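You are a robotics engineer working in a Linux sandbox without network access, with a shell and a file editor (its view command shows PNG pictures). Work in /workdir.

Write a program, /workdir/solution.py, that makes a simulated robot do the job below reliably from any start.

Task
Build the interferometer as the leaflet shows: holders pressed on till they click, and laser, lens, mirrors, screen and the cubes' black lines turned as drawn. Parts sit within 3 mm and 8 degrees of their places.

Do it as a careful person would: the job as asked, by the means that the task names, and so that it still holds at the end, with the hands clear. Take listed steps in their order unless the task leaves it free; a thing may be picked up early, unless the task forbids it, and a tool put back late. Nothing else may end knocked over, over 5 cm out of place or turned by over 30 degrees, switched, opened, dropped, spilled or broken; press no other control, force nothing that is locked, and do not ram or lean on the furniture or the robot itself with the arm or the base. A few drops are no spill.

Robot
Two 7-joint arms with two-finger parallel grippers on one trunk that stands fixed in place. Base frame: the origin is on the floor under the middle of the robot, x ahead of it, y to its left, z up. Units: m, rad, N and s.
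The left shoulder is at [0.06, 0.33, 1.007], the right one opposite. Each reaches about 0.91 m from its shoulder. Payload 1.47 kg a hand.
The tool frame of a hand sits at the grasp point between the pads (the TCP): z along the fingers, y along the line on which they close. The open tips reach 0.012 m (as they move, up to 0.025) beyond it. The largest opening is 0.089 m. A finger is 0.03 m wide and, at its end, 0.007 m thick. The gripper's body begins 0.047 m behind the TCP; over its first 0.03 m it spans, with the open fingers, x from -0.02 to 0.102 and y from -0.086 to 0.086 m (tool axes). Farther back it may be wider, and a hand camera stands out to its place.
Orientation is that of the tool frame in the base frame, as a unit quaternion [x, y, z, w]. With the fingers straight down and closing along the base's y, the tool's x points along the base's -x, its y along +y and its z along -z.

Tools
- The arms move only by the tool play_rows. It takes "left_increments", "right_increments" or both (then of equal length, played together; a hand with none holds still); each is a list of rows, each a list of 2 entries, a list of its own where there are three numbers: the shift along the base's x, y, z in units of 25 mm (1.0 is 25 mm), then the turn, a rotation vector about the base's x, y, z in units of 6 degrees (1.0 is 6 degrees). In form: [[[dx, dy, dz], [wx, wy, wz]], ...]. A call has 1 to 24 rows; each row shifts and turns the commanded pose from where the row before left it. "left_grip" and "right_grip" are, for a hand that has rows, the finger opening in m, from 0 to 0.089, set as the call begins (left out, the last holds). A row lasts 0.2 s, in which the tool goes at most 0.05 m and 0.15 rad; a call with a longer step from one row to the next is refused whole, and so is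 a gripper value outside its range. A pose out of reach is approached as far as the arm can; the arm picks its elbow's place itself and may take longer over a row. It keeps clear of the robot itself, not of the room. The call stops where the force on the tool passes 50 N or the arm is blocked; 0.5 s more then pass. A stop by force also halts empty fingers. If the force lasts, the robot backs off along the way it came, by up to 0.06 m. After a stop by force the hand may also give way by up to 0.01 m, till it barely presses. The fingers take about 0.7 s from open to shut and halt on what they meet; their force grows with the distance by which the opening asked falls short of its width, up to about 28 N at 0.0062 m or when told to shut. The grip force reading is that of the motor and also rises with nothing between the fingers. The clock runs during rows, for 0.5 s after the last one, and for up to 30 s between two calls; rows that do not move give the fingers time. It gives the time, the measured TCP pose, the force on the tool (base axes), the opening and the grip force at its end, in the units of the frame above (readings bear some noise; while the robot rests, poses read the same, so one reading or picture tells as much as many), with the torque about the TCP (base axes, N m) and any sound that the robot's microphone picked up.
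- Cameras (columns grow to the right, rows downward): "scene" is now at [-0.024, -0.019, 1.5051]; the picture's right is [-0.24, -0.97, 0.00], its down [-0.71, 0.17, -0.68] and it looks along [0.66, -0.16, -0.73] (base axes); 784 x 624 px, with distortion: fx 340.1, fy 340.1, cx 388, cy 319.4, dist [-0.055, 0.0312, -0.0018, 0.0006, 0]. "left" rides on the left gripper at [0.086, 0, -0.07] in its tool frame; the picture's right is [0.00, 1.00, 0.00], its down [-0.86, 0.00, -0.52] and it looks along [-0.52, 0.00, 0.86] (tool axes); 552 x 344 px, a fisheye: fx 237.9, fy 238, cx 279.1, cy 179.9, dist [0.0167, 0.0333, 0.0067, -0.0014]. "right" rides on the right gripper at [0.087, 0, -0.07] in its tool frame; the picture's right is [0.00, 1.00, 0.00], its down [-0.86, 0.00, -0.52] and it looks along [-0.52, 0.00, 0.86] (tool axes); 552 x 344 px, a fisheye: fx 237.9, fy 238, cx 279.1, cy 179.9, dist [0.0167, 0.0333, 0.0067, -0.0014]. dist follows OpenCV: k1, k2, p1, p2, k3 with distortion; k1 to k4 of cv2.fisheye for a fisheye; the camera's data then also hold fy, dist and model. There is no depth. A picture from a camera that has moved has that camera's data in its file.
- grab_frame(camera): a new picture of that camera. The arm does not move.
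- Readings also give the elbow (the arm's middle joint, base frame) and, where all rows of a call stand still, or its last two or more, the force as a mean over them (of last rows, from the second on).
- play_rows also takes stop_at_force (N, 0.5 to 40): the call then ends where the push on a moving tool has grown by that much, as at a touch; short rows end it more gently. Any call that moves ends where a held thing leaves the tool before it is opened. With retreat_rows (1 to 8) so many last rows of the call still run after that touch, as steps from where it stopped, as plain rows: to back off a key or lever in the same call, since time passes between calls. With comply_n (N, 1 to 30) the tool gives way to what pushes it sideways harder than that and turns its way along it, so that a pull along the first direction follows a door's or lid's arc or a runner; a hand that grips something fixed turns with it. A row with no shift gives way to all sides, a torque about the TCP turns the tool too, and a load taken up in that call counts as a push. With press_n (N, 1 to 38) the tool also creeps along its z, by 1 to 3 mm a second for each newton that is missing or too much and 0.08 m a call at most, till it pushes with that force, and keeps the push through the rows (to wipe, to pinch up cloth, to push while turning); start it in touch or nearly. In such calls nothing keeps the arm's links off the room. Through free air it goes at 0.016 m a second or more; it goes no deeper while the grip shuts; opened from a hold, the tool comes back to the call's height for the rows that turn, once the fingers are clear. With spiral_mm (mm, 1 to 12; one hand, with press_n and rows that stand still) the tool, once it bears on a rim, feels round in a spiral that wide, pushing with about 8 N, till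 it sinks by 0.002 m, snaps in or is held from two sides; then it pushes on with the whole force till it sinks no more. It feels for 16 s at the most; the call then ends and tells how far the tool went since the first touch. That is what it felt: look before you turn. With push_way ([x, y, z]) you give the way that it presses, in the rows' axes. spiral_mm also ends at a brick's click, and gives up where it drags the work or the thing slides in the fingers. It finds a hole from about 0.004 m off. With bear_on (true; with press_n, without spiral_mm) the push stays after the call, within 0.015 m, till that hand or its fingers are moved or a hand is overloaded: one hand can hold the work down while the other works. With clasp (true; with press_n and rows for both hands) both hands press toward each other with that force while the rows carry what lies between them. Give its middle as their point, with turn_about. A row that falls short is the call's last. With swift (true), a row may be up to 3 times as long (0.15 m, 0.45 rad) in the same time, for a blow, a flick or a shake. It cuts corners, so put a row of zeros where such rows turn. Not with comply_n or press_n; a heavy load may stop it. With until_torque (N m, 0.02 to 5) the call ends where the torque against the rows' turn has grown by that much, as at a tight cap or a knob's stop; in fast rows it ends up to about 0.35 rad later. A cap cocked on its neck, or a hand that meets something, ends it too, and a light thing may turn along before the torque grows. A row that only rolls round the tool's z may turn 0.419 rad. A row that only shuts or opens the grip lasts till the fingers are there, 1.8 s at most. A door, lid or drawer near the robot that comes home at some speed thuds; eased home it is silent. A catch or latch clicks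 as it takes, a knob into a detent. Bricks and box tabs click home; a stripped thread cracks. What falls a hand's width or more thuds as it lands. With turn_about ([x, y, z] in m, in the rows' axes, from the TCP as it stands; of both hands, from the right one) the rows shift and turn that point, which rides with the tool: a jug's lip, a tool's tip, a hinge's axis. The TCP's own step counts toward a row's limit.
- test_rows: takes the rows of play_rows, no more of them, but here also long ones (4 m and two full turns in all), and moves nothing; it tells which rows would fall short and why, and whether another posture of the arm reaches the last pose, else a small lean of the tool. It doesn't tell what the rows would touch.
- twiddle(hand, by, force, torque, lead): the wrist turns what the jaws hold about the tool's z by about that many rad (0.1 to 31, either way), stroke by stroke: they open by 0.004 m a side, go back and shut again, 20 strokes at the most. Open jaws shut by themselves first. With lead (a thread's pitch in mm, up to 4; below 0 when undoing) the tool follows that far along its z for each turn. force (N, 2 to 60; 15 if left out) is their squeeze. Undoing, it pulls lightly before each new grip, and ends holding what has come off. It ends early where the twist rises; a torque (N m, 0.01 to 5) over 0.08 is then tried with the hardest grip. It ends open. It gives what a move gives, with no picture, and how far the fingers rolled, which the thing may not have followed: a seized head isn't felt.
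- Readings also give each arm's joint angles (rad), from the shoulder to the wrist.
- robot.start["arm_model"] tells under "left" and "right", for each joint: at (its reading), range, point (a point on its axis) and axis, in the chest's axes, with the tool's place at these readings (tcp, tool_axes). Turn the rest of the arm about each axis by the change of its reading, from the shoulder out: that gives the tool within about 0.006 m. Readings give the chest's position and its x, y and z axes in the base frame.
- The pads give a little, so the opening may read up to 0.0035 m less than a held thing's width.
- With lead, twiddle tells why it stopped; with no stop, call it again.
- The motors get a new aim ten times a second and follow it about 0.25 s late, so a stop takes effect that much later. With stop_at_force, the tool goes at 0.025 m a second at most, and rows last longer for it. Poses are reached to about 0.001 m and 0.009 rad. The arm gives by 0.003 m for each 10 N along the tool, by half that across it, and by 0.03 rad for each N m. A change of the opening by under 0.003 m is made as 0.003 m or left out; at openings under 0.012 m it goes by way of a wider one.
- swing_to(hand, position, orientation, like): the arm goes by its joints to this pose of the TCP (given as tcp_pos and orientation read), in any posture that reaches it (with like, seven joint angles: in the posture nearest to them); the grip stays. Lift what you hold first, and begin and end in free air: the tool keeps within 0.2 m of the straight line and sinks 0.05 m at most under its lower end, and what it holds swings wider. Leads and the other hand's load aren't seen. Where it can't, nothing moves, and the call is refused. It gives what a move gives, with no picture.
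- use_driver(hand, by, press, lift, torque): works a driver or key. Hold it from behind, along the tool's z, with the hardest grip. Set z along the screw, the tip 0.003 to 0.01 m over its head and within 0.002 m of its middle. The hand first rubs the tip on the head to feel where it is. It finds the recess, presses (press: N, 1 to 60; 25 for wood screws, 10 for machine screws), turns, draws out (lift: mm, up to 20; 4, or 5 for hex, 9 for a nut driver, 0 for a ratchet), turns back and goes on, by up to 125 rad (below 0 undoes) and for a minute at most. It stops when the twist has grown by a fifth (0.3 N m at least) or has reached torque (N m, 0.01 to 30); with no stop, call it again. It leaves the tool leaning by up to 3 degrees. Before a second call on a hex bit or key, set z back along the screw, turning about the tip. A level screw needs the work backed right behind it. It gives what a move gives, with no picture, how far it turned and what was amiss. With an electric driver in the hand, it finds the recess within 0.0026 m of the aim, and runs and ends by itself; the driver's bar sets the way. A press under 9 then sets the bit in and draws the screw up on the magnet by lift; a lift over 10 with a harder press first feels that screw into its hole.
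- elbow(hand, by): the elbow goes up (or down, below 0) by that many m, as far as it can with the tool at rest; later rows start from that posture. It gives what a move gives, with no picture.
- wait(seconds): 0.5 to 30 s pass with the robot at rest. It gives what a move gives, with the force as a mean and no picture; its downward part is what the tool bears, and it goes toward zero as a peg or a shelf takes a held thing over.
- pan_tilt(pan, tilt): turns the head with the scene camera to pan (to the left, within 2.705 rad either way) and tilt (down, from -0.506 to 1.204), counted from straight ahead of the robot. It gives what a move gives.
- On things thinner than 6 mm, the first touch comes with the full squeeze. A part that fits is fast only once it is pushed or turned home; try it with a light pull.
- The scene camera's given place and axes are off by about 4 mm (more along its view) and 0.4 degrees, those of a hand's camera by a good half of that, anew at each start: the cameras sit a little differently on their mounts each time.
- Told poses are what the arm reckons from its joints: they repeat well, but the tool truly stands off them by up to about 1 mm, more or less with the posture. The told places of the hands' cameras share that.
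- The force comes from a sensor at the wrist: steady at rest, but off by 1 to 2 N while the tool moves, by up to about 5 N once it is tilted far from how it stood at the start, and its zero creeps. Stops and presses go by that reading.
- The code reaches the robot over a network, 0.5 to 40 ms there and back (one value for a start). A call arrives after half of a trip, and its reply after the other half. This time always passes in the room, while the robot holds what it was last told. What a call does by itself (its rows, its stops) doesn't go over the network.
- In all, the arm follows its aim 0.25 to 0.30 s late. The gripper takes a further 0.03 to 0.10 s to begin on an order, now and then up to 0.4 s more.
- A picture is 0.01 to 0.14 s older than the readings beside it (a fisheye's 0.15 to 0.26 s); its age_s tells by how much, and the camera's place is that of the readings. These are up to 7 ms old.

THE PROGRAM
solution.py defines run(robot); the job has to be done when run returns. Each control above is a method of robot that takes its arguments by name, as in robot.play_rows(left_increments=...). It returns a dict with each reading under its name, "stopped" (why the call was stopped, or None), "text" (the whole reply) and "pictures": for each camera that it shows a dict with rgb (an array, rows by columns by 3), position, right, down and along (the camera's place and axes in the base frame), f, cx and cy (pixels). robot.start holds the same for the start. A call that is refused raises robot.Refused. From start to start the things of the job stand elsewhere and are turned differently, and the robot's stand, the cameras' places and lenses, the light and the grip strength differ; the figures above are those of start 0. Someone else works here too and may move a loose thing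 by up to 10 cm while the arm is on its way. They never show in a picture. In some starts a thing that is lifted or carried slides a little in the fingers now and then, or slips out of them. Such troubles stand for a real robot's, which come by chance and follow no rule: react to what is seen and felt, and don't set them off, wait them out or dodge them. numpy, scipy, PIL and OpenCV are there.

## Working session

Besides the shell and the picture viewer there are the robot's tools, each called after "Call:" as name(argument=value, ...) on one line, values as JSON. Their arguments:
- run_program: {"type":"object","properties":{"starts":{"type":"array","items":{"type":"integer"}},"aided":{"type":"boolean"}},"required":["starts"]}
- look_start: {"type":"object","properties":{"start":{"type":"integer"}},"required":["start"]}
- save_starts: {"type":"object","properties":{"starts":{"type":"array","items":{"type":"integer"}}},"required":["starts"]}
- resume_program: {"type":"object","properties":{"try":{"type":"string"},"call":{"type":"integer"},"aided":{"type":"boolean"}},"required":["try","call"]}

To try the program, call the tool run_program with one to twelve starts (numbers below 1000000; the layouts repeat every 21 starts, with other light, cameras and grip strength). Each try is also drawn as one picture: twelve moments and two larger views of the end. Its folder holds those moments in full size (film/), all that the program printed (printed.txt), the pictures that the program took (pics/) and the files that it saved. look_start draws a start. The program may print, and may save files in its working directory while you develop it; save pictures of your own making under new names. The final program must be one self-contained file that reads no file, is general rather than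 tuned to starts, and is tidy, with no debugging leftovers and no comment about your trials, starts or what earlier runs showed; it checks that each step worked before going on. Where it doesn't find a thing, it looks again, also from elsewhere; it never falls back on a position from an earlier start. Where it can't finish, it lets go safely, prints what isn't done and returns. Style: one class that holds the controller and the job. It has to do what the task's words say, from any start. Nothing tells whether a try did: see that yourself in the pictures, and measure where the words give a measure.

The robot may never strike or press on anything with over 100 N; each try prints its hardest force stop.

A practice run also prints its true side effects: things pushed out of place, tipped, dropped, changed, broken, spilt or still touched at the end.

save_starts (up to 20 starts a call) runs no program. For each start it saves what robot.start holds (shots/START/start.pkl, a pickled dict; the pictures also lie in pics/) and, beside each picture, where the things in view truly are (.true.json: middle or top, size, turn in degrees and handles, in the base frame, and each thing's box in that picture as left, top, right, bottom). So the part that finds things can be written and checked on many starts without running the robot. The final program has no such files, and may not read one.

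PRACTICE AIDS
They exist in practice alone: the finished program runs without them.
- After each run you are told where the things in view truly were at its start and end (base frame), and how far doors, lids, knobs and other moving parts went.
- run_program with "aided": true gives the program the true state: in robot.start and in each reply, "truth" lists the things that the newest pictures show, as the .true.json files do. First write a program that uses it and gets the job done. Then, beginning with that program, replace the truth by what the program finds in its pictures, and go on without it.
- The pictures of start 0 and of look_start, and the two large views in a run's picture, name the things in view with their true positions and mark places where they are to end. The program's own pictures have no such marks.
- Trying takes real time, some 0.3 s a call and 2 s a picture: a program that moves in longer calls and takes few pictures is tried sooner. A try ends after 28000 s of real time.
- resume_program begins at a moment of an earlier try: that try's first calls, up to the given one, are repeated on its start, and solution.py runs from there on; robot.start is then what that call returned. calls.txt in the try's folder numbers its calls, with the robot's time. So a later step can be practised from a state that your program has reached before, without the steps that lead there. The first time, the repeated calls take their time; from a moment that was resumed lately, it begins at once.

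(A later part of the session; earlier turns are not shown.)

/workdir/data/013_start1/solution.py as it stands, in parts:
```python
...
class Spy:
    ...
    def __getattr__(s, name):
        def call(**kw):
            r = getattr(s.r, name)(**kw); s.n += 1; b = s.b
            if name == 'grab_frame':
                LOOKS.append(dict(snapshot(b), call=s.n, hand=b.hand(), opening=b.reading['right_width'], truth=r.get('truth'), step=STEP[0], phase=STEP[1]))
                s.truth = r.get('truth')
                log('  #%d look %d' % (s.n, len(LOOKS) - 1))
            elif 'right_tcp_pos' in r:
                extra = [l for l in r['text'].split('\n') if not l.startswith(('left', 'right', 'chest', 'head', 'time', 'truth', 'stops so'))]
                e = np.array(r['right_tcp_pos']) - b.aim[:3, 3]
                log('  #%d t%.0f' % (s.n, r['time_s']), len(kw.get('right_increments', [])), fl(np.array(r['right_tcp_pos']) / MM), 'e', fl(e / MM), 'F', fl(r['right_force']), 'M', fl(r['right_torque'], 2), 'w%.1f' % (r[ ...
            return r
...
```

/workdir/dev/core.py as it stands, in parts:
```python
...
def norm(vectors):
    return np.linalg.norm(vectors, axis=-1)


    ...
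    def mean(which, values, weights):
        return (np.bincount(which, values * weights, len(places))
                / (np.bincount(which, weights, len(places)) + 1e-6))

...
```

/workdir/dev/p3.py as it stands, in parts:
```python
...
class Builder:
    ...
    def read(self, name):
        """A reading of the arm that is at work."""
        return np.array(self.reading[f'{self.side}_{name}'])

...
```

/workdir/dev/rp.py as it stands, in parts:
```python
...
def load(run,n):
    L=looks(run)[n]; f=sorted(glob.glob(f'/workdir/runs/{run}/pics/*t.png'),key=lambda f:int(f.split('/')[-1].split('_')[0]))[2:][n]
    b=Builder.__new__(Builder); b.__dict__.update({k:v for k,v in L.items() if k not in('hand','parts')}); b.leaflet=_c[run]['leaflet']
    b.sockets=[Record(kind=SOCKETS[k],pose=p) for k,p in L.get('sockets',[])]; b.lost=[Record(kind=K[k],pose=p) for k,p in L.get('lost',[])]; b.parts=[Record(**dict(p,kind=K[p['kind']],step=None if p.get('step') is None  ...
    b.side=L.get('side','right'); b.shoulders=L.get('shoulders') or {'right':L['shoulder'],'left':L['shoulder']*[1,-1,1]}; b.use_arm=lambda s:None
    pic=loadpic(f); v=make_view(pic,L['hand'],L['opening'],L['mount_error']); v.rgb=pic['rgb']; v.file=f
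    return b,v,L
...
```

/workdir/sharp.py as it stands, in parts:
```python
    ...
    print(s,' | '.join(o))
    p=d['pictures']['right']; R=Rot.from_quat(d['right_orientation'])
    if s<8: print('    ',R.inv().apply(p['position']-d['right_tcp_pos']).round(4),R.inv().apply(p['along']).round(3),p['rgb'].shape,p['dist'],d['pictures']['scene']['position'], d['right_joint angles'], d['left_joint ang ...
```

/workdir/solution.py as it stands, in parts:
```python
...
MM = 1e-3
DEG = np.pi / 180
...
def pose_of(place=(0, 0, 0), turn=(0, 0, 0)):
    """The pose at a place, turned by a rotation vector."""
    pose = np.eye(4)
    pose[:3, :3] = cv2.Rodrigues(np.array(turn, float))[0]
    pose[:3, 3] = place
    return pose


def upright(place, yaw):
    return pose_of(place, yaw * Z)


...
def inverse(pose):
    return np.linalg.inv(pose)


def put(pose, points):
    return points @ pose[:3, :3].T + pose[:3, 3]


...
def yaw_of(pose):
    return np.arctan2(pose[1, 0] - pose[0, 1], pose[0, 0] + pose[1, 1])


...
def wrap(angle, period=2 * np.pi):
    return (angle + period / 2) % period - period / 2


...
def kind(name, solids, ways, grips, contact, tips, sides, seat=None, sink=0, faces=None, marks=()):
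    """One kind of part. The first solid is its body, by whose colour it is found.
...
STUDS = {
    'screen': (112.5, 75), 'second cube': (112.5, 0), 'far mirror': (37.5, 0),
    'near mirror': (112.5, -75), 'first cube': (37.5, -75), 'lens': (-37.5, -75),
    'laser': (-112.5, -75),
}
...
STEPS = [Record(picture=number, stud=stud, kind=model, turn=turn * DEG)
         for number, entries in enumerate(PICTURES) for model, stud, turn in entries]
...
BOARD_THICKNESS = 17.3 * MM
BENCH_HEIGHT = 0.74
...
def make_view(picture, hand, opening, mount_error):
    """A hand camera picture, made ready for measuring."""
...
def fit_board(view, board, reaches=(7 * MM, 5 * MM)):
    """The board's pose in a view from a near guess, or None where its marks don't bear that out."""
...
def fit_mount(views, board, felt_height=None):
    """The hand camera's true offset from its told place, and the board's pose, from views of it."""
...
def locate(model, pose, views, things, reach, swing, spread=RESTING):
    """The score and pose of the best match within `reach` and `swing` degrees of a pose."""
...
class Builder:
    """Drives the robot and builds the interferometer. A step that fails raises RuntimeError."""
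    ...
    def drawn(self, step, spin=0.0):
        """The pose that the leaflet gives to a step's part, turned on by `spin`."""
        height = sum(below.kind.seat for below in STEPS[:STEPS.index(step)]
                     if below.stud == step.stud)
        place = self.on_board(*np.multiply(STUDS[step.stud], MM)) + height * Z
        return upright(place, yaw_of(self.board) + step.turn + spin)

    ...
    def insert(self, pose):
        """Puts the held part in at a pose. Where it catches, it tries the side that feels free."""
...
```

View /workdir/runs/040_start119/film.png

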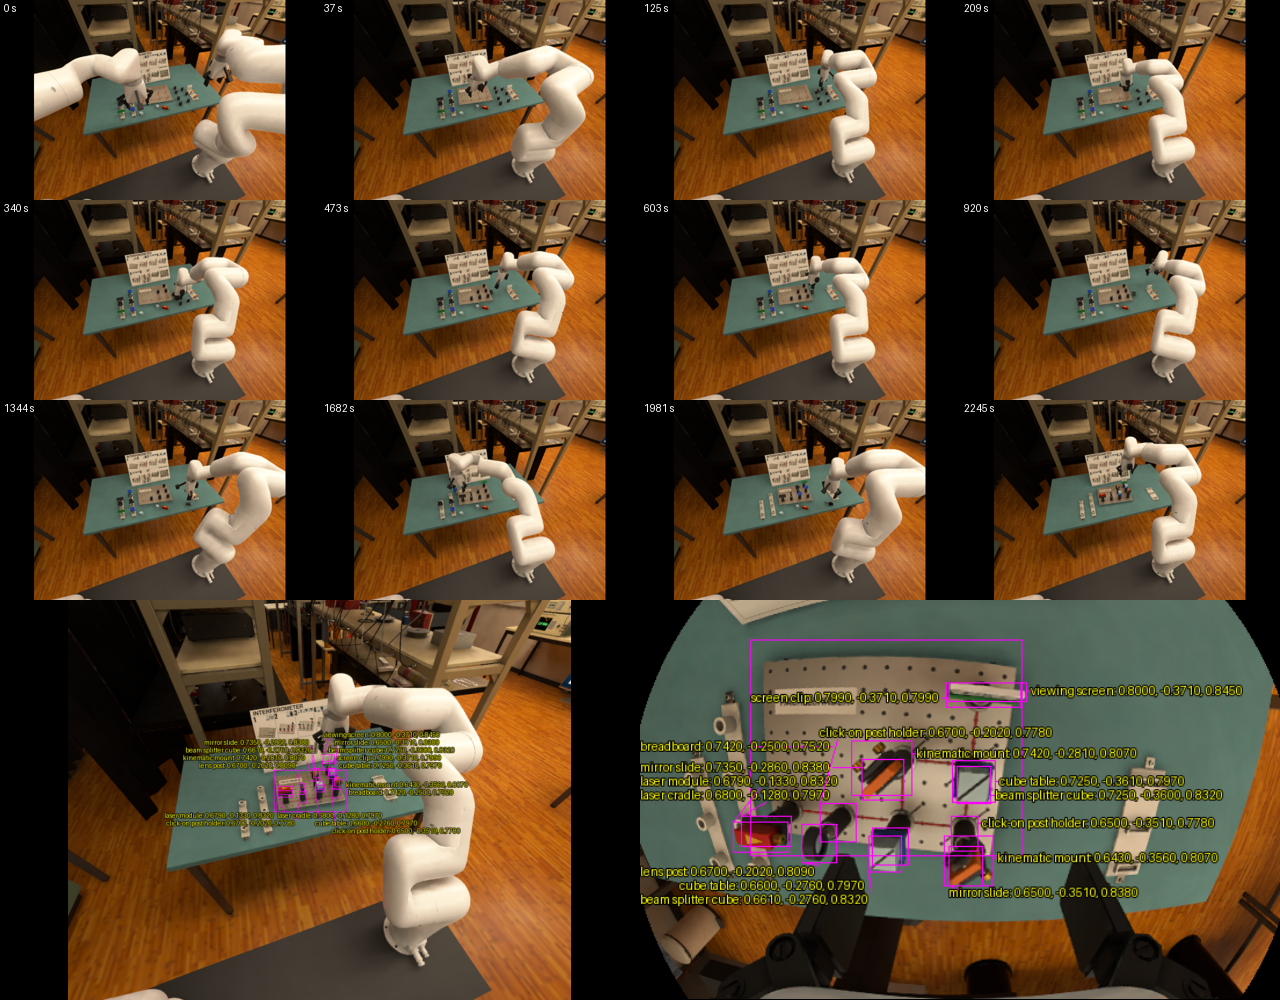

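```bash
cd /workdir && cat > dev/judge.py <<'E'
import sys, numpy as np
# one line a start: start | board x y turn | then name x y z turn; ...
S={'screen':(112.5,75),'c2':(112.5,0),'far':(37.5,0),'near':(112.5,-75),'c1':(37.5,-75),'lens':(-37.5,-75),'laser':(-112.5,-75)}
K={'cradle':(['laser'],797,180),'lens':(['lens'],809,180),'table':(['c1','c2'],797,90),'mount':(['far','near'],807,360),'clip':(['screen'],799,180),
   'laser':(['laser'],832,360),'cube':(['c1','c2'],832,180),'mirror':(['far','near'],838,360),'screen':(['screen'],845,180),'holder':(list(S),778,0)}
ORDER='cradle lens table mount mount table clip laser cube mirror cube mirror screen holder holder'.split()
for line in sys.stdin:
    if not line.strip(): continue
    head,rest=line.split('|'); st,bx,by,bt=map(float,head.split())
    a=np.radians(bt); R=np.array([[np.cos(a),-np.sin(a)],[np.sin(a),np.cos(a)]])
    worst=[(0,''),(0,''),(0,'')]
    for name,item in zip(ORDER,rest.split(';')):
        x,y,z,t=map(float,item.split()); studs,zz,per=K[name]
        p=np.array([x-bx,y-by]); tt=np.radians(t)
        if name=='laser': p-=5*np.array([np.cos(tt),np.sin(tt)])
        if name=='mount': p-=8.5*np.array([-np.sin(tt),np.cos(tt)])
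        p=R.T@p; s=min(studs,key=lambda s:np.linalg.norm(p-S[s]))
        want={'far':45,'near':-135,'lens':90}.get(s,0)
        e=abs((t-bt-want+per/2)%per-per/2) if per else 0
        for i,v in enumerate((np.linalg.norm(p-S[s]),abs(z-zz),e)): worst[i]=max(worst[i],(round(float(v),1),name))
    print(int(st),'xy',worst[0],'z',worst[1],'turn',worst[2])
E
python3 dev/judge.py <<'E'
104 736 -255 -104|687 -128 797 -103;670 -201 809 -13;652 -273 797 -14;627 -351 807 121;732 -287 807 -58;707 -364 797 -13;780 -382 799 -104;686 -133 832 -103;708 -364 832 -103;633 -348 838 121;653 -273 832 -104;725 -292 838 -58;781 -382 845 -104;687 -128 778 0;652 -274 778 0
111 727 -193 -88|646 -84 797 -88;649 -159 809 2;652 -233 797 2;649 -315 807 137;732 -224 807 -39;728 -306 797 -178;805 -303 799 -87;646 -89 832 -87;727 -306 833 92;655 -309 838 137;652 -234 832 92;726 -231 838 -39;805 -303 845 -87;646 -84 778 0;652 -234 778 0
112 746 -167 -96|682 -47 797 -97;674 -122 809 -6;666 -196 797 -6;651 -276 807 128;748 -198 807 -52;731 -279 798 -6;807 -287 799 -95;682 -52 832 -96;731 -279 833 -96;658 -270 838 128;666 -196 832 -96;742 -202 838 -52;807 -287 845 -95;674 -122 778 0;658 -271 778 0
113 741 -235 -86|656 -129 797 -85;661 -204 809 5;667 -278 797 5;667 -360 807 140;747 -266 807 -41;747 -347 797 -176;822 -342 799 -86;657 -134 832 -85;748 -347 832 -86;672 -353 838 140;667 -278 832 95;741 -273 838 -41;822 -343 845 -86;656 -129 778 0;667 -278 778 0
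114 636 -323 -104|589 -196 797 -103;570 -269 809 -14;554 -341 797 -14;527 -418 807 121;634 -354 807 -59;607 -432 797 -14;680 -450 799 -104;587 -200 832 -103;608 -431 832 76;535 -414 838 121;555 -342 833 -104;627 -359 838 -59;681 -450 845 -104;588 -196 778 0;553 -341 779 0
115 694 -273 -96|629 -153 797 -96;621 -228 809 -6;614 -303 797 -6;599 -383 807 130;695 -304 807 -50;680 -385 797 -5;755 -393 799 -96;628 -158 832 -96;680 -384 832 -95;606 -377 838 129;614 -302 832 -96;690 -309 838 -50;755 -393 845 -96;629 -153 778 0;613 -302 778 0
116 677 -326 -101|622 -201 797 -101;608 -274 809 -10;594 -348 797 -10;573 -426 807 124;675 -357 807 -56;653 -436 797 -11;727 -450 799 -101;621 -206 832 -101;654 -435 832 -101;580 -422 838 124;594 -348 832 -100;668 -362 838 -56;727 -450 845 -101;608 -274 778 0;580 -422 778 0
117 665 -341 -109|630 -209 797 -110;605 -280 809 -19;580 -351 797 -20;548 -425 807 116;658 -372 807 -63;626 -447 797 -19;697 -472 799 -109;629 -214 832 -110;626 -446 832 -110;556 -421 838 116;580 -351 832 -110;651 -377 838 -64;697 -472 845 -109;630 -210 778 0;580 -351 778 0
118 748 -202 -94|680 -84 797 -95;674 -159 809 -4;668 -234 797 -5;657 -314 807 131;750 -234 807 -49;738 -314 797 -4;812 -320 799 -94;680 -89 832 -95;738 -314 832 -94;663 -309 838 131;668 -234 832 -95;743 -239 838 -49;813 -320 845 -94;674 -159 778 0;663 -308 778 0
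119 742 -250 -98|680 -128 797 -97;670 -202 809 172;725 -361 797 173;742 -281 807 -52;643 -356 807 127;660 -276 797 82;799 -371 799 -97;679 -133 832 -97;725 -360 832 -97;650 -351 838 127;661 -276 832 82;735 -286 838 -52;800 -371 845 -97;670 -202 778 0;650 -351 778 0
E
python3 - <<'E'
import glob
from PIL import Image, ImageDraw
ds=sorted(glob.glob('/workdir/runs/040_start*'))
W,H=552,344
im=Image.new('RGB',(W*3,H*4))
for i,d in enumerate(ds):
    ps=sorted(glob.glob(d+'/pics/*right.png'))
    t=Image.open(ps[-2]).convert('RGB'); ImageDraw.Draw(t).text((5,5),d[-8:]+' '+ps[-2][-14:],fill='yellow')
    im.paste(t,((i%3)*W,(i//3)*H))
im.save('/workdir/v/end040.png')
E
```

```text
104 xy (3.6, 'mirror') z (0.0, 'table') turn (1.0, 'table')
111 xy (4.0, 'cube') z (1.0, 'cube') turn (4.0, 'mount')
112 xy (3.2, 'table') z (1.0, 'table') turn (1.0, 'screen')
113 xy (2.8, 'lens') z (0.0, 'table') turn (1.0, 'table')
114 xy (2.5, 'holder') z (1.0, 'holder') turn (1.0, 'laser')
115 xy (2.7, 'laser') z (0.0, 'table') turn (1.0, 'table')
116 xy (2.9, 'laser') z (0.0, 'table') turn (1.0, 'table')
117 xy (2.7, 'cube') z (0.0, 'table') turn (1.0, 'table')
118 xy (3.0, 'clip') z (0.0, 'table') turn (1.0, 'table')
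119 xy (3.8, 'laser') z (0.0, 'table') turn (1.0, 'table')
```

View /workdir/v/end040.png

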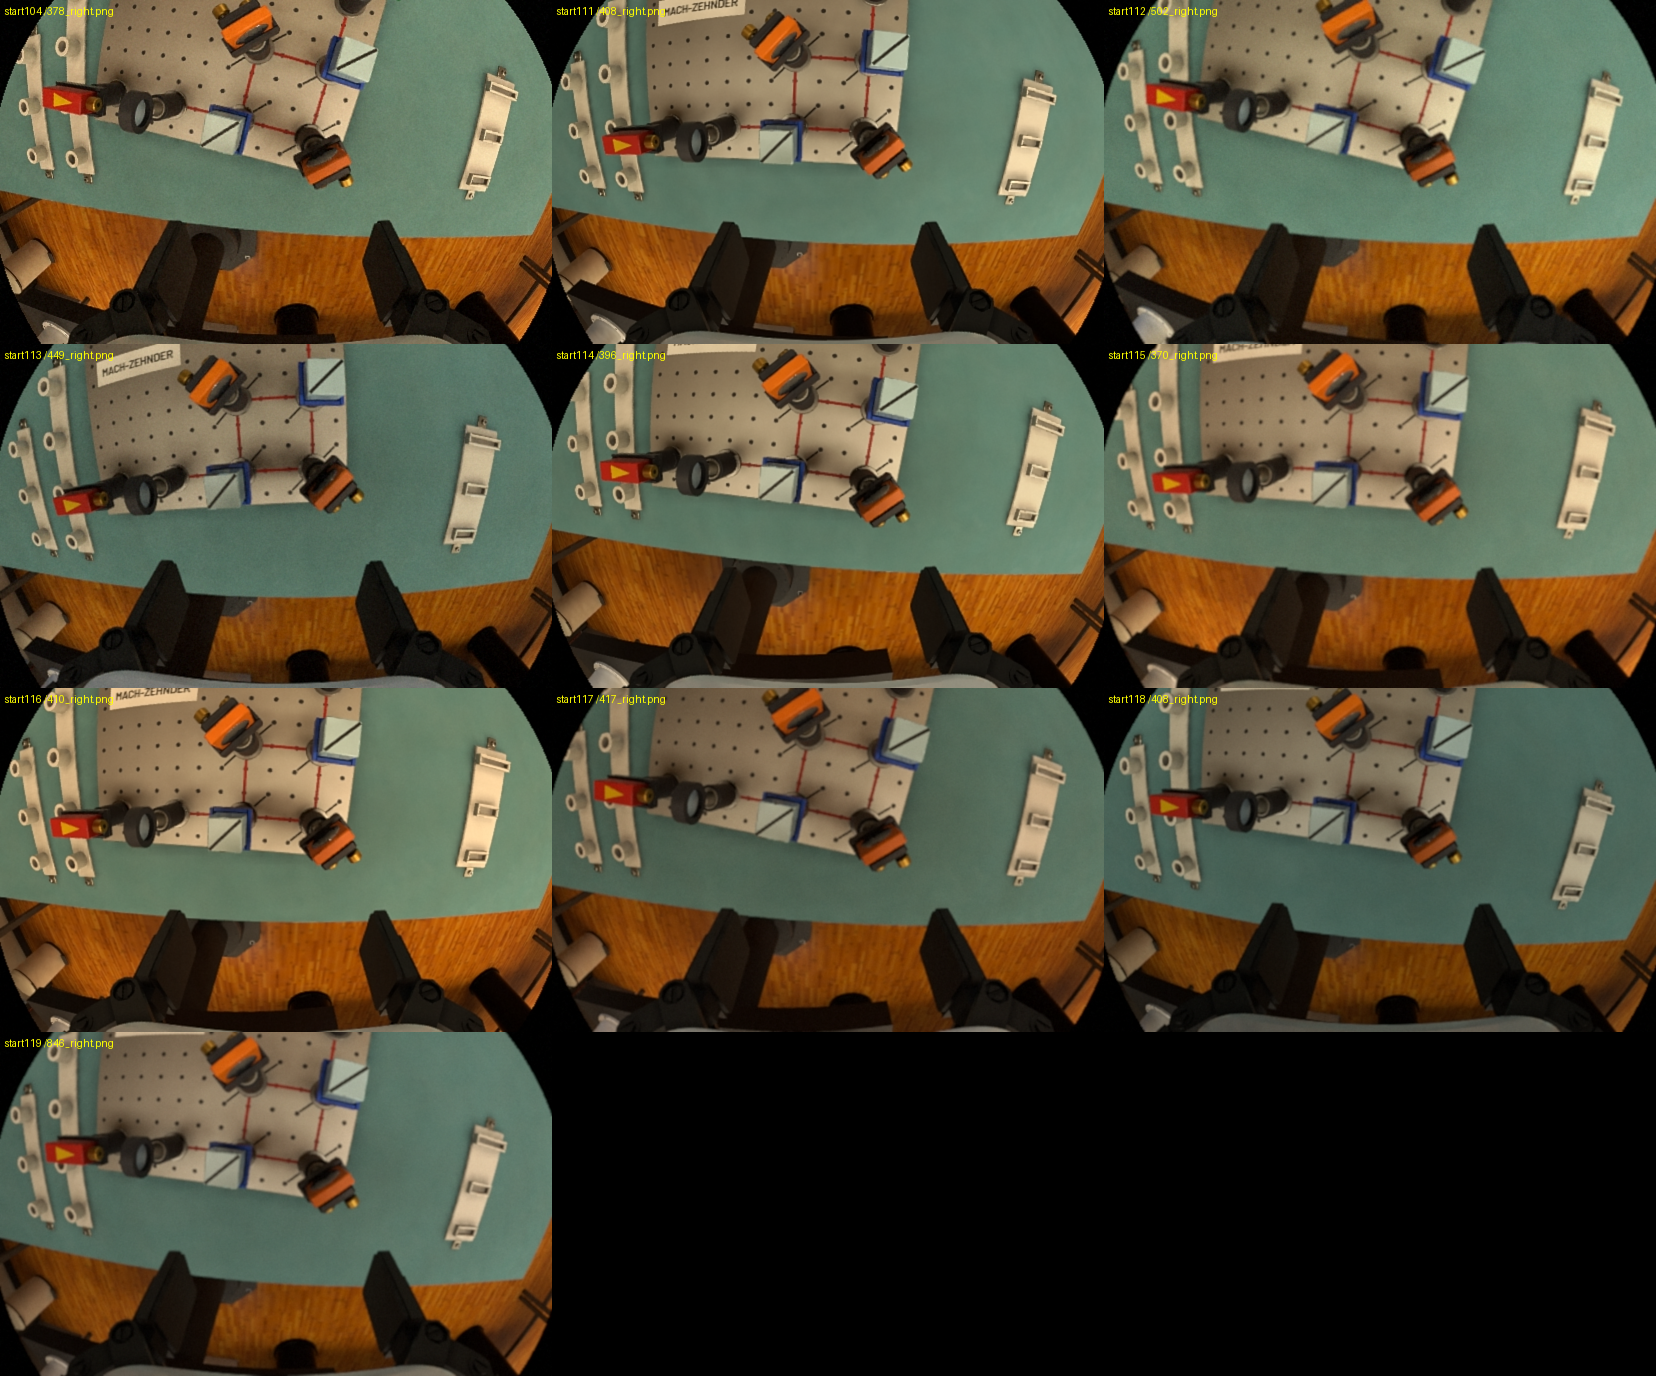

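```bash
cd /workdir && cat > dev/e040.txt <<'E'
104 736 -255 -104|687 -128 797 -103;670 -201 809 -13;652 -273 797 -14;627 -351 807 121;732 -287 807 -58;707 -364 797 -13;780 -382 799 -104;686 -133 832 -103;708 -364 832 -103;633 -348 838 121;653 -273 832 -104;725 -292 838 -58;781 -382 845 -104;687 -128 778 0;652 -274 778 0
111 727 -193 -88|646 -84 797 -88;649 -159 809 2;652 -233 797 2;649 -315 807 137;732 -224 807 -39;728 -306 797 -178;805 -303 799 -87;646 -89 832 -87;727 -306 833 92;655 -309 838 137;652 -234 832 92;726 -231 838 -39;805 -303 845 -87;646 -84 778 0;652 -234 778 0
112 746 -167 -96|682 -47 797 -97;674 -122 809 -6;666 -196 797 -6;651 -276 807 128;748 -198 807 -52;731 -279 798 -6;807 -287 799 -95;682 -52 832 -96;731 -279 833 -96;658 -270 838 128;666 -196 832 -96;742 -202 838 -52;807 -287 845 -95;674 -122 778 0;658 -271 778 0
113 741 -235 -86|656 -129 797 -85;661 -204 809 5;667 -278 797 5;667 -360 807 140;747 -266 807 -41;747 -347 797 -176;822 -342 799 -86;657 -134 832 -85;748 -347 832 -86;672 -353 838 140;667 -278 832 95;741 -273 838 -41;822 -343 845 -86;656 -129 778 0;667 -278 778 0
114 636 -323 -104|589 -196 797 -103;570 -269 809 -14;554 -341 797 -14;527 -418 807 121;634 -354 807 -59;607 -432 797 -14;680 -450 799 -104;587 -200 832 -103;608 -431 832 76;535 -414 838 121;555 -342 833 -104;627 -359 838 -59;681 -450 845 -104;588 -196 778 0;553 -341 779 0
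115 694 -273 -96|629 -153 797 -96;621 -228 809 -6;614 -303 797 -6;599 -383 807 130;695 -304 807 -50;680 -385 797 -5;755 -393 799 -96;628 -158 832 -96;680 -384 832 -95;606 -377 838 129;614 -302 832 -96;690 -309 838 -50;755 -393 845 -96;629 -153 778 0;613 -302 778 0
116 677 -326 -101|622 -201 797 -101;608 -274 809 -10;594 -348 797 -10;573 -426 807 124;675 -357 807 -56;653 -436 797 -11;727 -450 799 -101;621 -206 832 -101;654 -435 832 -101;580 -422 838 124;594 -348 832 -100;668 -362 838 -56;727 -450 845 -101;608 -274 778 0;580 -422 778 0
117 665 -341 -109|630 -209 797 -110;605 -280 809 -19;580 -351 797 -20;548 -425 807 116;658 -372 807 -63;626 -447 797 -19;697 -472 799 -109;629 -214 832 -110;626 -446 832 -110;556 -421 838 116;580 -351 832 -110;651 -377 838 -64;697 -472 845 -109;630 -210 778 0;580 -351 778 0
118 748 -202 -94|680 -84 797 -95;674 -159 809 -4;668 -234 797 -5;657 -314 807 131;750 -234 807 -49;738 -314 797 -4;812 -320 799 -94;680 -89 832 -95;738 -314 832 -94;663 -309 838 131;668 -234 832 -95;743 -239 838 -49;813 -320 845 -94;674 -159 778 0;663 -308 778 0
119 742 -250 -98|680 -128 797 -97;670 -202 809 172;725 -361 797 173;742 -281 807 -52;643 -356 807 127;660 -276 797 82;799 -371 799 -97;679 -133 832 -97;725 -360 832 -97;650 -351 838 127;661 -276 832 82;735 -286 838 -52;800 -371 845 -97;670 -202 778 0;650 -351 778 0
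E
python3 - <<'E'
import re,sys,json,glob,numpy as np
src=open('dev/judge.py').read().split('for line in sys.stdin')[0]; exec(src)
res={}
for line in open('dev/e040.txt'):
    head,rest=line.split('|'); st,bx,by,bt=map(float,head.split())
    a=np.radians(bt); R=np.array([[np.cos(a),-np.sin(a)],[np.sin(a),np.cos(a)]])
    for name,item in zip(ORDER,rest.split(';')):
        x,y,z,t=map(float,item.split()); p=np.array([x-bx,y-by]); tt=np.radians(t)
        if name=='laser': p-=5*np.array([np.cos(tt),np.sin(tt)])
        if name=='mount': p-=8.5*np.array([-np.sin(tt),np.cos(tt)])
        p=R.T@p; s=min(K[name][0],key=lambda s:np.linalg.norm(p-S[s]))
        res.setdefault(name,[]).append(p-S[s])
for k,v in res.items(): print(k,np.round(np.mean(v,0),2),np.round(np.std(v,0),2))
f=sorted(glob.glob('shots/0/**/*.true.json',recursive=True)); print(f)
for t in json.load(open(f[-1])) if isinstance(json.load(open(f[-1])),list) else json.load(open(f[-1])).get('things',[]):
    if 'bread' in str(t): print(t)
E
```

```text
cradle [ 0.24 -2.09] [0.6  0.85]
lens [ 0.33 -2.13] [0.6 0.5]
table [ 0.07 -2.01] [0.31 0.65]
mount [-0.06 -1.77] [0.63 0.47]
clip [ 0.19 -1.83] [0.45 0.5 ]
laser [ 0.22 -2.06] [0.61 1.11]
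cube [-0.19 -1.77] [0.53 1.  ]
mirror [ 0.02 -1.66] [1.04 0.75]
screen [ 0.22 -1.44] [0.53 0.62]
holder [ 0.25 -2.04] [0.54 0.59]
['shots/0/pics/000_left.true.json', 'shots/0/pics/000_right.true.json', 'shots/0/pics/000_scene.true.json']
{'name': 'breadboard', 'centre': [0.693, -0.217, 0.752], 'size': [0.3, 0.229, 0.025], 'yaw': -93.0, 'tilt': 0, 'foot_top_z': [0.74, 0.765], 'box': [346, 280, 455, 346]}
```

Call:
save_starts(starts=[104,111,112,113,114,115,116,117,118,119])

```text
shots/104: start.pkl, pics/000_scene.true.json, pics/000_right.true.json, pics/000_left.true.json
shots/111: start.pkl, pics/000_scene.true.json, pics/000_right.true.json, pics/000_left.true.json
shots/112: start.pkl, pics/000_scene.true.json, pics/000_right.true.json, pics/000_left.true.json
shots/113: start.pkl, pics/000_scene.true.json, pics/000_right.true.json, pics/000_left.true.json
shots/114: start.pkl, pics/000_scene.true.json, pics/000_right.true.json, pics/000_left.true.json
shots/115: start.pkl, pics/000_scene.true.json, pics/000_right.true.json, pics/000_left.true.json
shots/116: start.pkl, pics/000_scene.true.json, pics/000_right.true.json, pics/000_left.true.json
shots/117: start.pkl, pics/000_scene.true.json, pics/000_right.true.json, pics/000_left.true.json
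shots/118: start.pkl, pics/000_scene.true.json, pics/000_right.true.json, pics/000_left.true.json
shots/119: start.pkl, pics/000_scene.true.json, pics/000_right.true.json, pics/000_left.true.json
```

```bash
cd /workdir && cat > dev/t96.py <<'E'
import sys,glob,json,pickle,numpy as np
sys.path.insert(0,'/workdir')
from solution import *
from multiprocessing import Pool
def one(d):
    st=pickle.load(open(d+'/start.pkl','rb')); out=[]
    tr=None
    for f in glob.glob(d+'/pics/*.true.json'):
        j=json.load(open(f)); j=j if isinstance(j,list) else j.get('things',[])
        for t in j:
            if t['name']=='breadboard': tr=t
    if tr is None: return out
    T=upright((*tr['centre'][:2],BENCH_HEIGHT+BOARD_THICKNESS),tr['yaw']*DEG)
    for side in ('left','right'):
        hand=pose_of(st[side+'_tcp_pos'],Rotation.from_quat(st[side+'_orientation']).as_rotvec())
        try:
            v=make_view(st['pictures'][side],hand,0.089,np.eye(4)); b=fit_board(v,T,(9*MM,7*MM,5*MM))
        except Exception as e: b=None
        if b is not None: out.append((inverse(T)@b)[:2,3]/MM)
    return out
if __name__=='__main__':
    r=np.array(sum(Pool(4).map(one,sorted(glob.glob('/workdir/shots/*'))),[]))
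    print(len(r),'views; dot grid middle minus reported middle, mm:',r.mean(0).round(2),'+-',(r.std(0)/len(r)**.5).round(2))
E
python3 dev/t96.py
python3 - <<'E'
import json,glob,numpy as np
src=open('/workdir/dev/judge.py').read().split('for line in sys.stdin')[0]; exec(src)
for line in open('/workdir/dev/e040.txt'):
    head,rest=line.split('|'); st,bx,by,bt=map(float,head.split())
    for f in glob.glob(f'/workdir/shots/{int(st)}/pics/*.true.json'):
        j=json.load(open(f)); j=j if isinstance(j,list) else j.get('things',[])
        for t in j:
            if t['name']=='breadboard': bt=t['yaw']
    a=np.radians(bt); R=np.array([[np.cos(a),-np.sin(a)],[np.sin(a),np.cos(a)]]); w=[]
    for name,item in zip(ORDER,rest.split(';')):
        x,y,z,t=map(float,item.split()); p=np.array([x-bx,y-by]); tt=np.radians(t)
        if name=='laser': p-=5*np.array([np.cos(tt),np.sin(tt)])
        if name=='mount': p-=8.5*np.array([-np.sin(tt),np.cos(tt)])
        p=R.T@p+[0,2]; w.append((round(float(min(np.linalg.norm(p-S[s]) for s in K[name][0])),1),name))
    print(int(st),bt,max(w))
E
cmp /workdir/solution.py /workdir/runs/040_start104/solution.py && echo same; cat /workdir/runs/040_start*/printed.txt | sed 's/.*: \(the held thing left\|it is not where\|it does not sit\).*/\1/' | sort | uniq -c; grep -n "#" /workdir/solution.py | grep -v -- "-----"
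```

```text
102 views; dot grid middle minus reported middle, mm: [ 1.85 -2.28] +- [0.21 0.23]
104 -104.0 (2.7, 'mirror')
111 -88.0 (2.0, 'cube')
112 -96.0 (2.8, 'mirror')
113 -86.0 (1.2, 'lens')
114 -104.0 (3.0, 'cube')
115 -96.0 (2.2, 'mirror')
116 -101.0 (1.1, 'cube')
117 -109.0 (1.9, 'laser')
118 -94.0 (1.5, 'laser')
119 -98.0 (1.8, 'laser')
same
      1 it does not sit
      5 it is not where
      7 the held thing left
119:# Lower and upper bounds of log(red / green), log(blue / green) and log(brightness),
120:# each counted from the table's own colour.
321:# The racks' places, each with its piece of the plate, in the frame of the part that stands there.
326:# The leaflet: the studs on the board, and picture by picture what goes on which, with its turn.
402:LIKE = 0.27  # the least likeness at which a part counts as seen
403:UNMARKED = 0.3  # the marking that speaks neither for a pose nor against it
729:# How many mm and degrees a part may be off, along and about x, y and z.
1173:TRIES = 30  # at most, for one entry of the leaflet
1174:MISSES = 15  # at most, without a good grip between them
1179:OVERVIEW = [(-0.25, 0.02), (-0.03, -0.15), (0.28, -0.08), (0.24, 0.1)]  # in the board's frame
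1940:        if self.short_of(pose) < 0:  # it cannot be below its seat, so the picture has misled
```

```bash
cd /workdir && ls runs/040_start114/pics | head -8; ls runs/040_start114/pics | tail -8; cat $(ls runs/040_start114/pics/*right.json | tail -1); echo; sed -n 1,60p dev/ds.py
```

```text
000_left.json
000_left.png
000_right.json
000_right.png
000_scene.json
000_scene.png
005_right.json
005_right.png
391_right.json
391_right.png
394_right.json
394_right.png
396_right.json
396_right.png
399_right.json
399_right.png
{"position": [0.6733, -0.4338, 1.0062], "right": [-0.1635, -0.9866, -0.0015], "down": [-0.9195, 0.1518, 0.3627], "along": [-0.3576, 0.0607, -0.9319], "f": 237.9, "cx": 279.1, "cy": 179.9, "fy": 238.0, "dist": [0.0167, 0.0333, 0.0067, -0.0014], "model": "fisheye", "age_s": 0.195}
# rebuilds the drop data set from logs and pictures
from rp import *
import re
def build(run):
    d=f'/workdir/data/{run}'; files=sorted(glob.glob(d+'/pics/*right.png'),key=lambda f:int(f.split('/')[-1].split('_')[0]))[1:]
    s=int(run.split('start')[1]); st=pickle.load(open(f'/workdir/shots/{s}/start.pkl','rb'))
    b=Builder(Record(start=st)); p=st['pictures']['right']
    def cam(p):
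        T=pose_of(p['position']); T[:3,:3]=Rotation.from_matrix(np.c_[p['right'],p['down'],p['along']]).as_matrix(); return T
    M=inverse(b.hand())@cam(p); views=[]; drops=[]; cur=None; survey=[]
    for l in open(d+'/log.txt'):
        nums=lambda s:[float(x) for x in re.findall(r'-?\d+\.?\d*',s)]
        if m:=re.search(r' w(\d+\.\d)',l): w=float(m[1])*MM
        if m:=re.search(r'look (\d+)',l):
            f=files[int(m[1])]; v=(f,cam(loadpic(f))@inverse(M),w); views.append(v)
            if cur is not None: cur.append(v)
        if l.startswith('    mount'):
            n=np.array(nums(l)); err=pose_of(n[:3]*MM,n[3:6]*DEG); board=pose_of(n[6:9]*MM,n[9:12]*DEG); survey=views[-5:-1]; cur=survey
        if l.startswith('=='): kindname=l[3:].split('@')[0]; cur=None
        if l.startswith('DROP ['): cur=[]; drops.append(dict(kind=kindname,place=np.array(nums(l))*MM,views=cur,true=None))
        if l.startswith('DROP true'): drops[-1]['true']=nums(l)
    b.mount_error=err; b.board=board; b.level=board[2,3]-BOARD_THICKNESS
    V=[mk(v,err) for v in survey]
    for v in V[-1:]:
        top=board[2,3]; B=fit_board(v,board)
        if B is None: B=fit_board(v,search_board(v,top,np.arange(-130,-50,2.5)*DEG),(9*MM,7*MM,5*MM))
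        if B is not None: b.board=B
    b.bench=bench_outline(V,b.level); b.leaflet=leaflet_points(V,b.board,b.level)
    for model in KINDS: b.search(model,V)
    return dict(run=run,start=s,err=err,board=b.board,level=b.level,bench=b.bench,leaflet=b.leaflet,parts=[(p.kind.name,p.pose) for p in b.parts],drops=drops,survey=survey)
def mk(v,err):
    pic=loadpic(v[0]); r=make_view(pic,v[1],v[2],err); r.rgb=pic['rgb']; return r
def dataset(s): return pickle.load(open(f'/workdir/data/ds{s}.pkl','rb'))
STARTS=[1,2,3,4,6,7,8,10]
if __name__=='__main__':
    for s in sys.argv[1:]:
        D=build(f'013_start{s}'); pickle.dump(D,open(f'/workdir/data/ds{s}.pkl','wb')); print(s,len(D['parts']),[(d['kind'][:5],d['true'] and int(d['true'][4])) for d in D['drops']])
```

```bash
cd /workdir && cat > dev/t97.py <<'E'
import sys,glob,json,pickle,numpy as np
sys.path.insert(0,'/workdir')
from solution import *
from PIL import Image
from multiprocessing import Pool
def loadpic(f):
    p=json.load(open(f[:-4]+'.json')); p['rgb']=np.array(Image.open(f).convert('RGB')); return p
def cam(p):
    T=pose_of(p['position']); T[:3,:3]=Rotation.from_matrix(np.c_[p['right'],p['down'],p['along']]).as_matrix(); return T
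def one(line):
    s,bx,by,bt=map(float,line.split('|')[0].split()); s=int(s)
    files=sorted(glob.glob(f'/workdir/runs/040_start{s}/pics/*right.png'),key=lambda f:int(f.split('/')[-1].split('_')[0]))[1:]
    st=pickle.load(open(f'/workdir/shots/{s}/start.pkl','rb'))
    M=inverse(pose_of(st['right_tcp_pos'],Rotation.from_quat(st['right_orientation']).as_rotvec()))@cam(st['pictures']['right'])
    T=upright((bx*MM,by*MM,BENCH_HEIGHT+BOARD_THICKNESS),bt*DEG)
    def view(f,err):
        p=loadpic(f); v=make_view(p,cam(p)@inverse(M),0.089,err); v.board=fit_board(v,T,(9*MM,7*MM,5*MM)); return v
    V=[v for v in (view(f,np.eye(4)) for f in files[:4]+files[-3:]) if v.board is not None]
    err,board=fit_mount(V,T,T[2,3])
    V=[view(f,err) for f in files[-3:]]
    for v in V:
        if v.board is not None: v.pose=board@inverse(v.board)@v.pose
    b=Builder(Record(start=st)); b.board=board
    things=[Record(kind=x.kind,pose=b.drawn(x),step=x) for x in STEPS]; out=[]
    for stud in STUDS:
        t=[t for t in things if t.step.stud==stud][-1]
        sc,p=locate(t.kind,t.pose,V,[o for o in things if o is not t],0.004,10,(6,6,0.5,0.5,0.5,8))
        d=board[:3,:3].T@(put(p,t.kind.middle)-put(t.pose,t.kind.middle))/MM
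        out.append(f'{stud[:6]} {d[0]:+.1f},{d[1]:+.1f} {wrap(yaw_of(p)-yaw_of(t.pose))/DEG:+.0f}d'); t.e=norm(d)
    return f"{s} grid-middle {((inverse(T)@board)[:2,3]/MM).round(1)} yaw {yaw_of(board)/DEG:.1f} worst {max(getattr(t,'e',0) for t in things):.1f} | "+'; '.join(out)
if __name__=='__main__':
    print('\n'.join(Pool(4).map(one,list(open('/workdir/dev/e040.txt')))))
E
python3 dev/t97.py
```

```text
104 grid-middle [-0.2 -2. ] yaw -103.6 worst 2.3 | screen +0.5,+0.2 +0d; second +0.2,+0.0 +0d; far mi +0.7,-0.2 +1d; near m +1.9,-1.2 -0d; first  -0.2,+0.3 -0d; lens +0.4,-0.2 +1d; laser +0.8,-1.3 -0d
111 grid-middle [ 0.1 -1.7] yaw -87.8 worst 2.7 | screen +0.6,+0.1 +1d; second +0.2,-2.6 -0d; far mi +0.2,-0.5 +3d; near m +0.6,-0.1 -0d; first  +0.5,-0.0 +0d; lens +0.0,-0.0 +1d; laser +0.6,-0.0 +1d
112 grid-middle [-0.7 -1.2] yaw -96.2 worst 2.8 | screen +0.6,-0.0 +1d; second +0.5,-1.8 -0d; far mi -2.6,+1.1 -1d; near m -0.0,-0.1 -0d; first  -0.0,+0.3 +0d; lens +0.5,+0.1 +0d; laser +0.7,+0.0 +1d
113 grid-middle [ 0.2 -2.1] yaw -85.5 worst 1.6 | screen +1.5,-0.4 -0d; second -0.4,-0.4 -0d; far mi +0.1,-0.6 -1d; near m +0.4,-0.7 +0d; first  -0.4,-0.2 +0d; lens +0.5,-0.0 +0d; laser +0.3,+0.8 +0d
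114 grid-middle [ 0.1 -1.3] yaw -103.9 worst 2.5 | screen +0.8,-0.5 +2d; second -0.3,-0.0 -0d; far mi -0.9,+2.1 -0d; near m +0.2,+0.5 -0d; first  +0.1,+2.4 +0d; lens +0.4,+0.0 +1d; laser -0.3,-0.1 +1d
115 grid-middle [ 0.7 -1.4] yaw -96.2 worst 2.0 | screen +0.8,-0.2 +0d; second -0.5,-0.0 +1d; far mi -1.1,+1.7 -0d; near m +0.4,-0.2 +0d; first  +0.3,+0.5 +0d; lens -0.4,-0.1 +1d; laser -0.2,-0.6 +1d
116 grid-middle [-0.3 -2. ] yaw -100.8 worst 1.1 | screen +0.4,-0.3 +0d; second -0.2,-0.2 +0d; far mi -0.1,-0.2 -0d; near m +0.6,+0.1 +0d; first  +0.4,+0.0 +1d; lens -0.1,+0.2 +1d; laser +1.1,+0.0 +0d
117 grid-middle [ 0.2 -1.5] yaw -109.4 worst 0.6 | screen +0.4,+0.3 +1d; second -0.1,-0.5 -0d; far mi +0.6,+0.2 +0d; near m -0.1,-0.0 +0d; first  -0.1,-0.4 -0d; lens +0.2,-0.2 +0d; laser -0.1,+0.3 -0d
118 grid-middle [ 0.  -1.8] yaw -94.3 worst 1.0 | screen +0.7,-0.3 +1d; second -0.2,-0.1 +0d; far mi +0.2,-0.4 +0d; near m +0.9,-0.5 -0d; first  +0.5,-0.3 -0d; lens -0.1,-0.2 +1d; laser +0.2,-0.0 +0d
119 grid-middle [-1.  -2.5] yaw -97.6 worst 1.1 | screen +0.5,+0.1 +0d; second -0.3,+0.2 +0d; far mi -0.0,+0.1 -0d; near m +1.1,-0.1 -0d; first  -0.3,+0.2 +0d; lens -0.2,+0.0 +0d; laser +0.2,-0.6 +1d
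```

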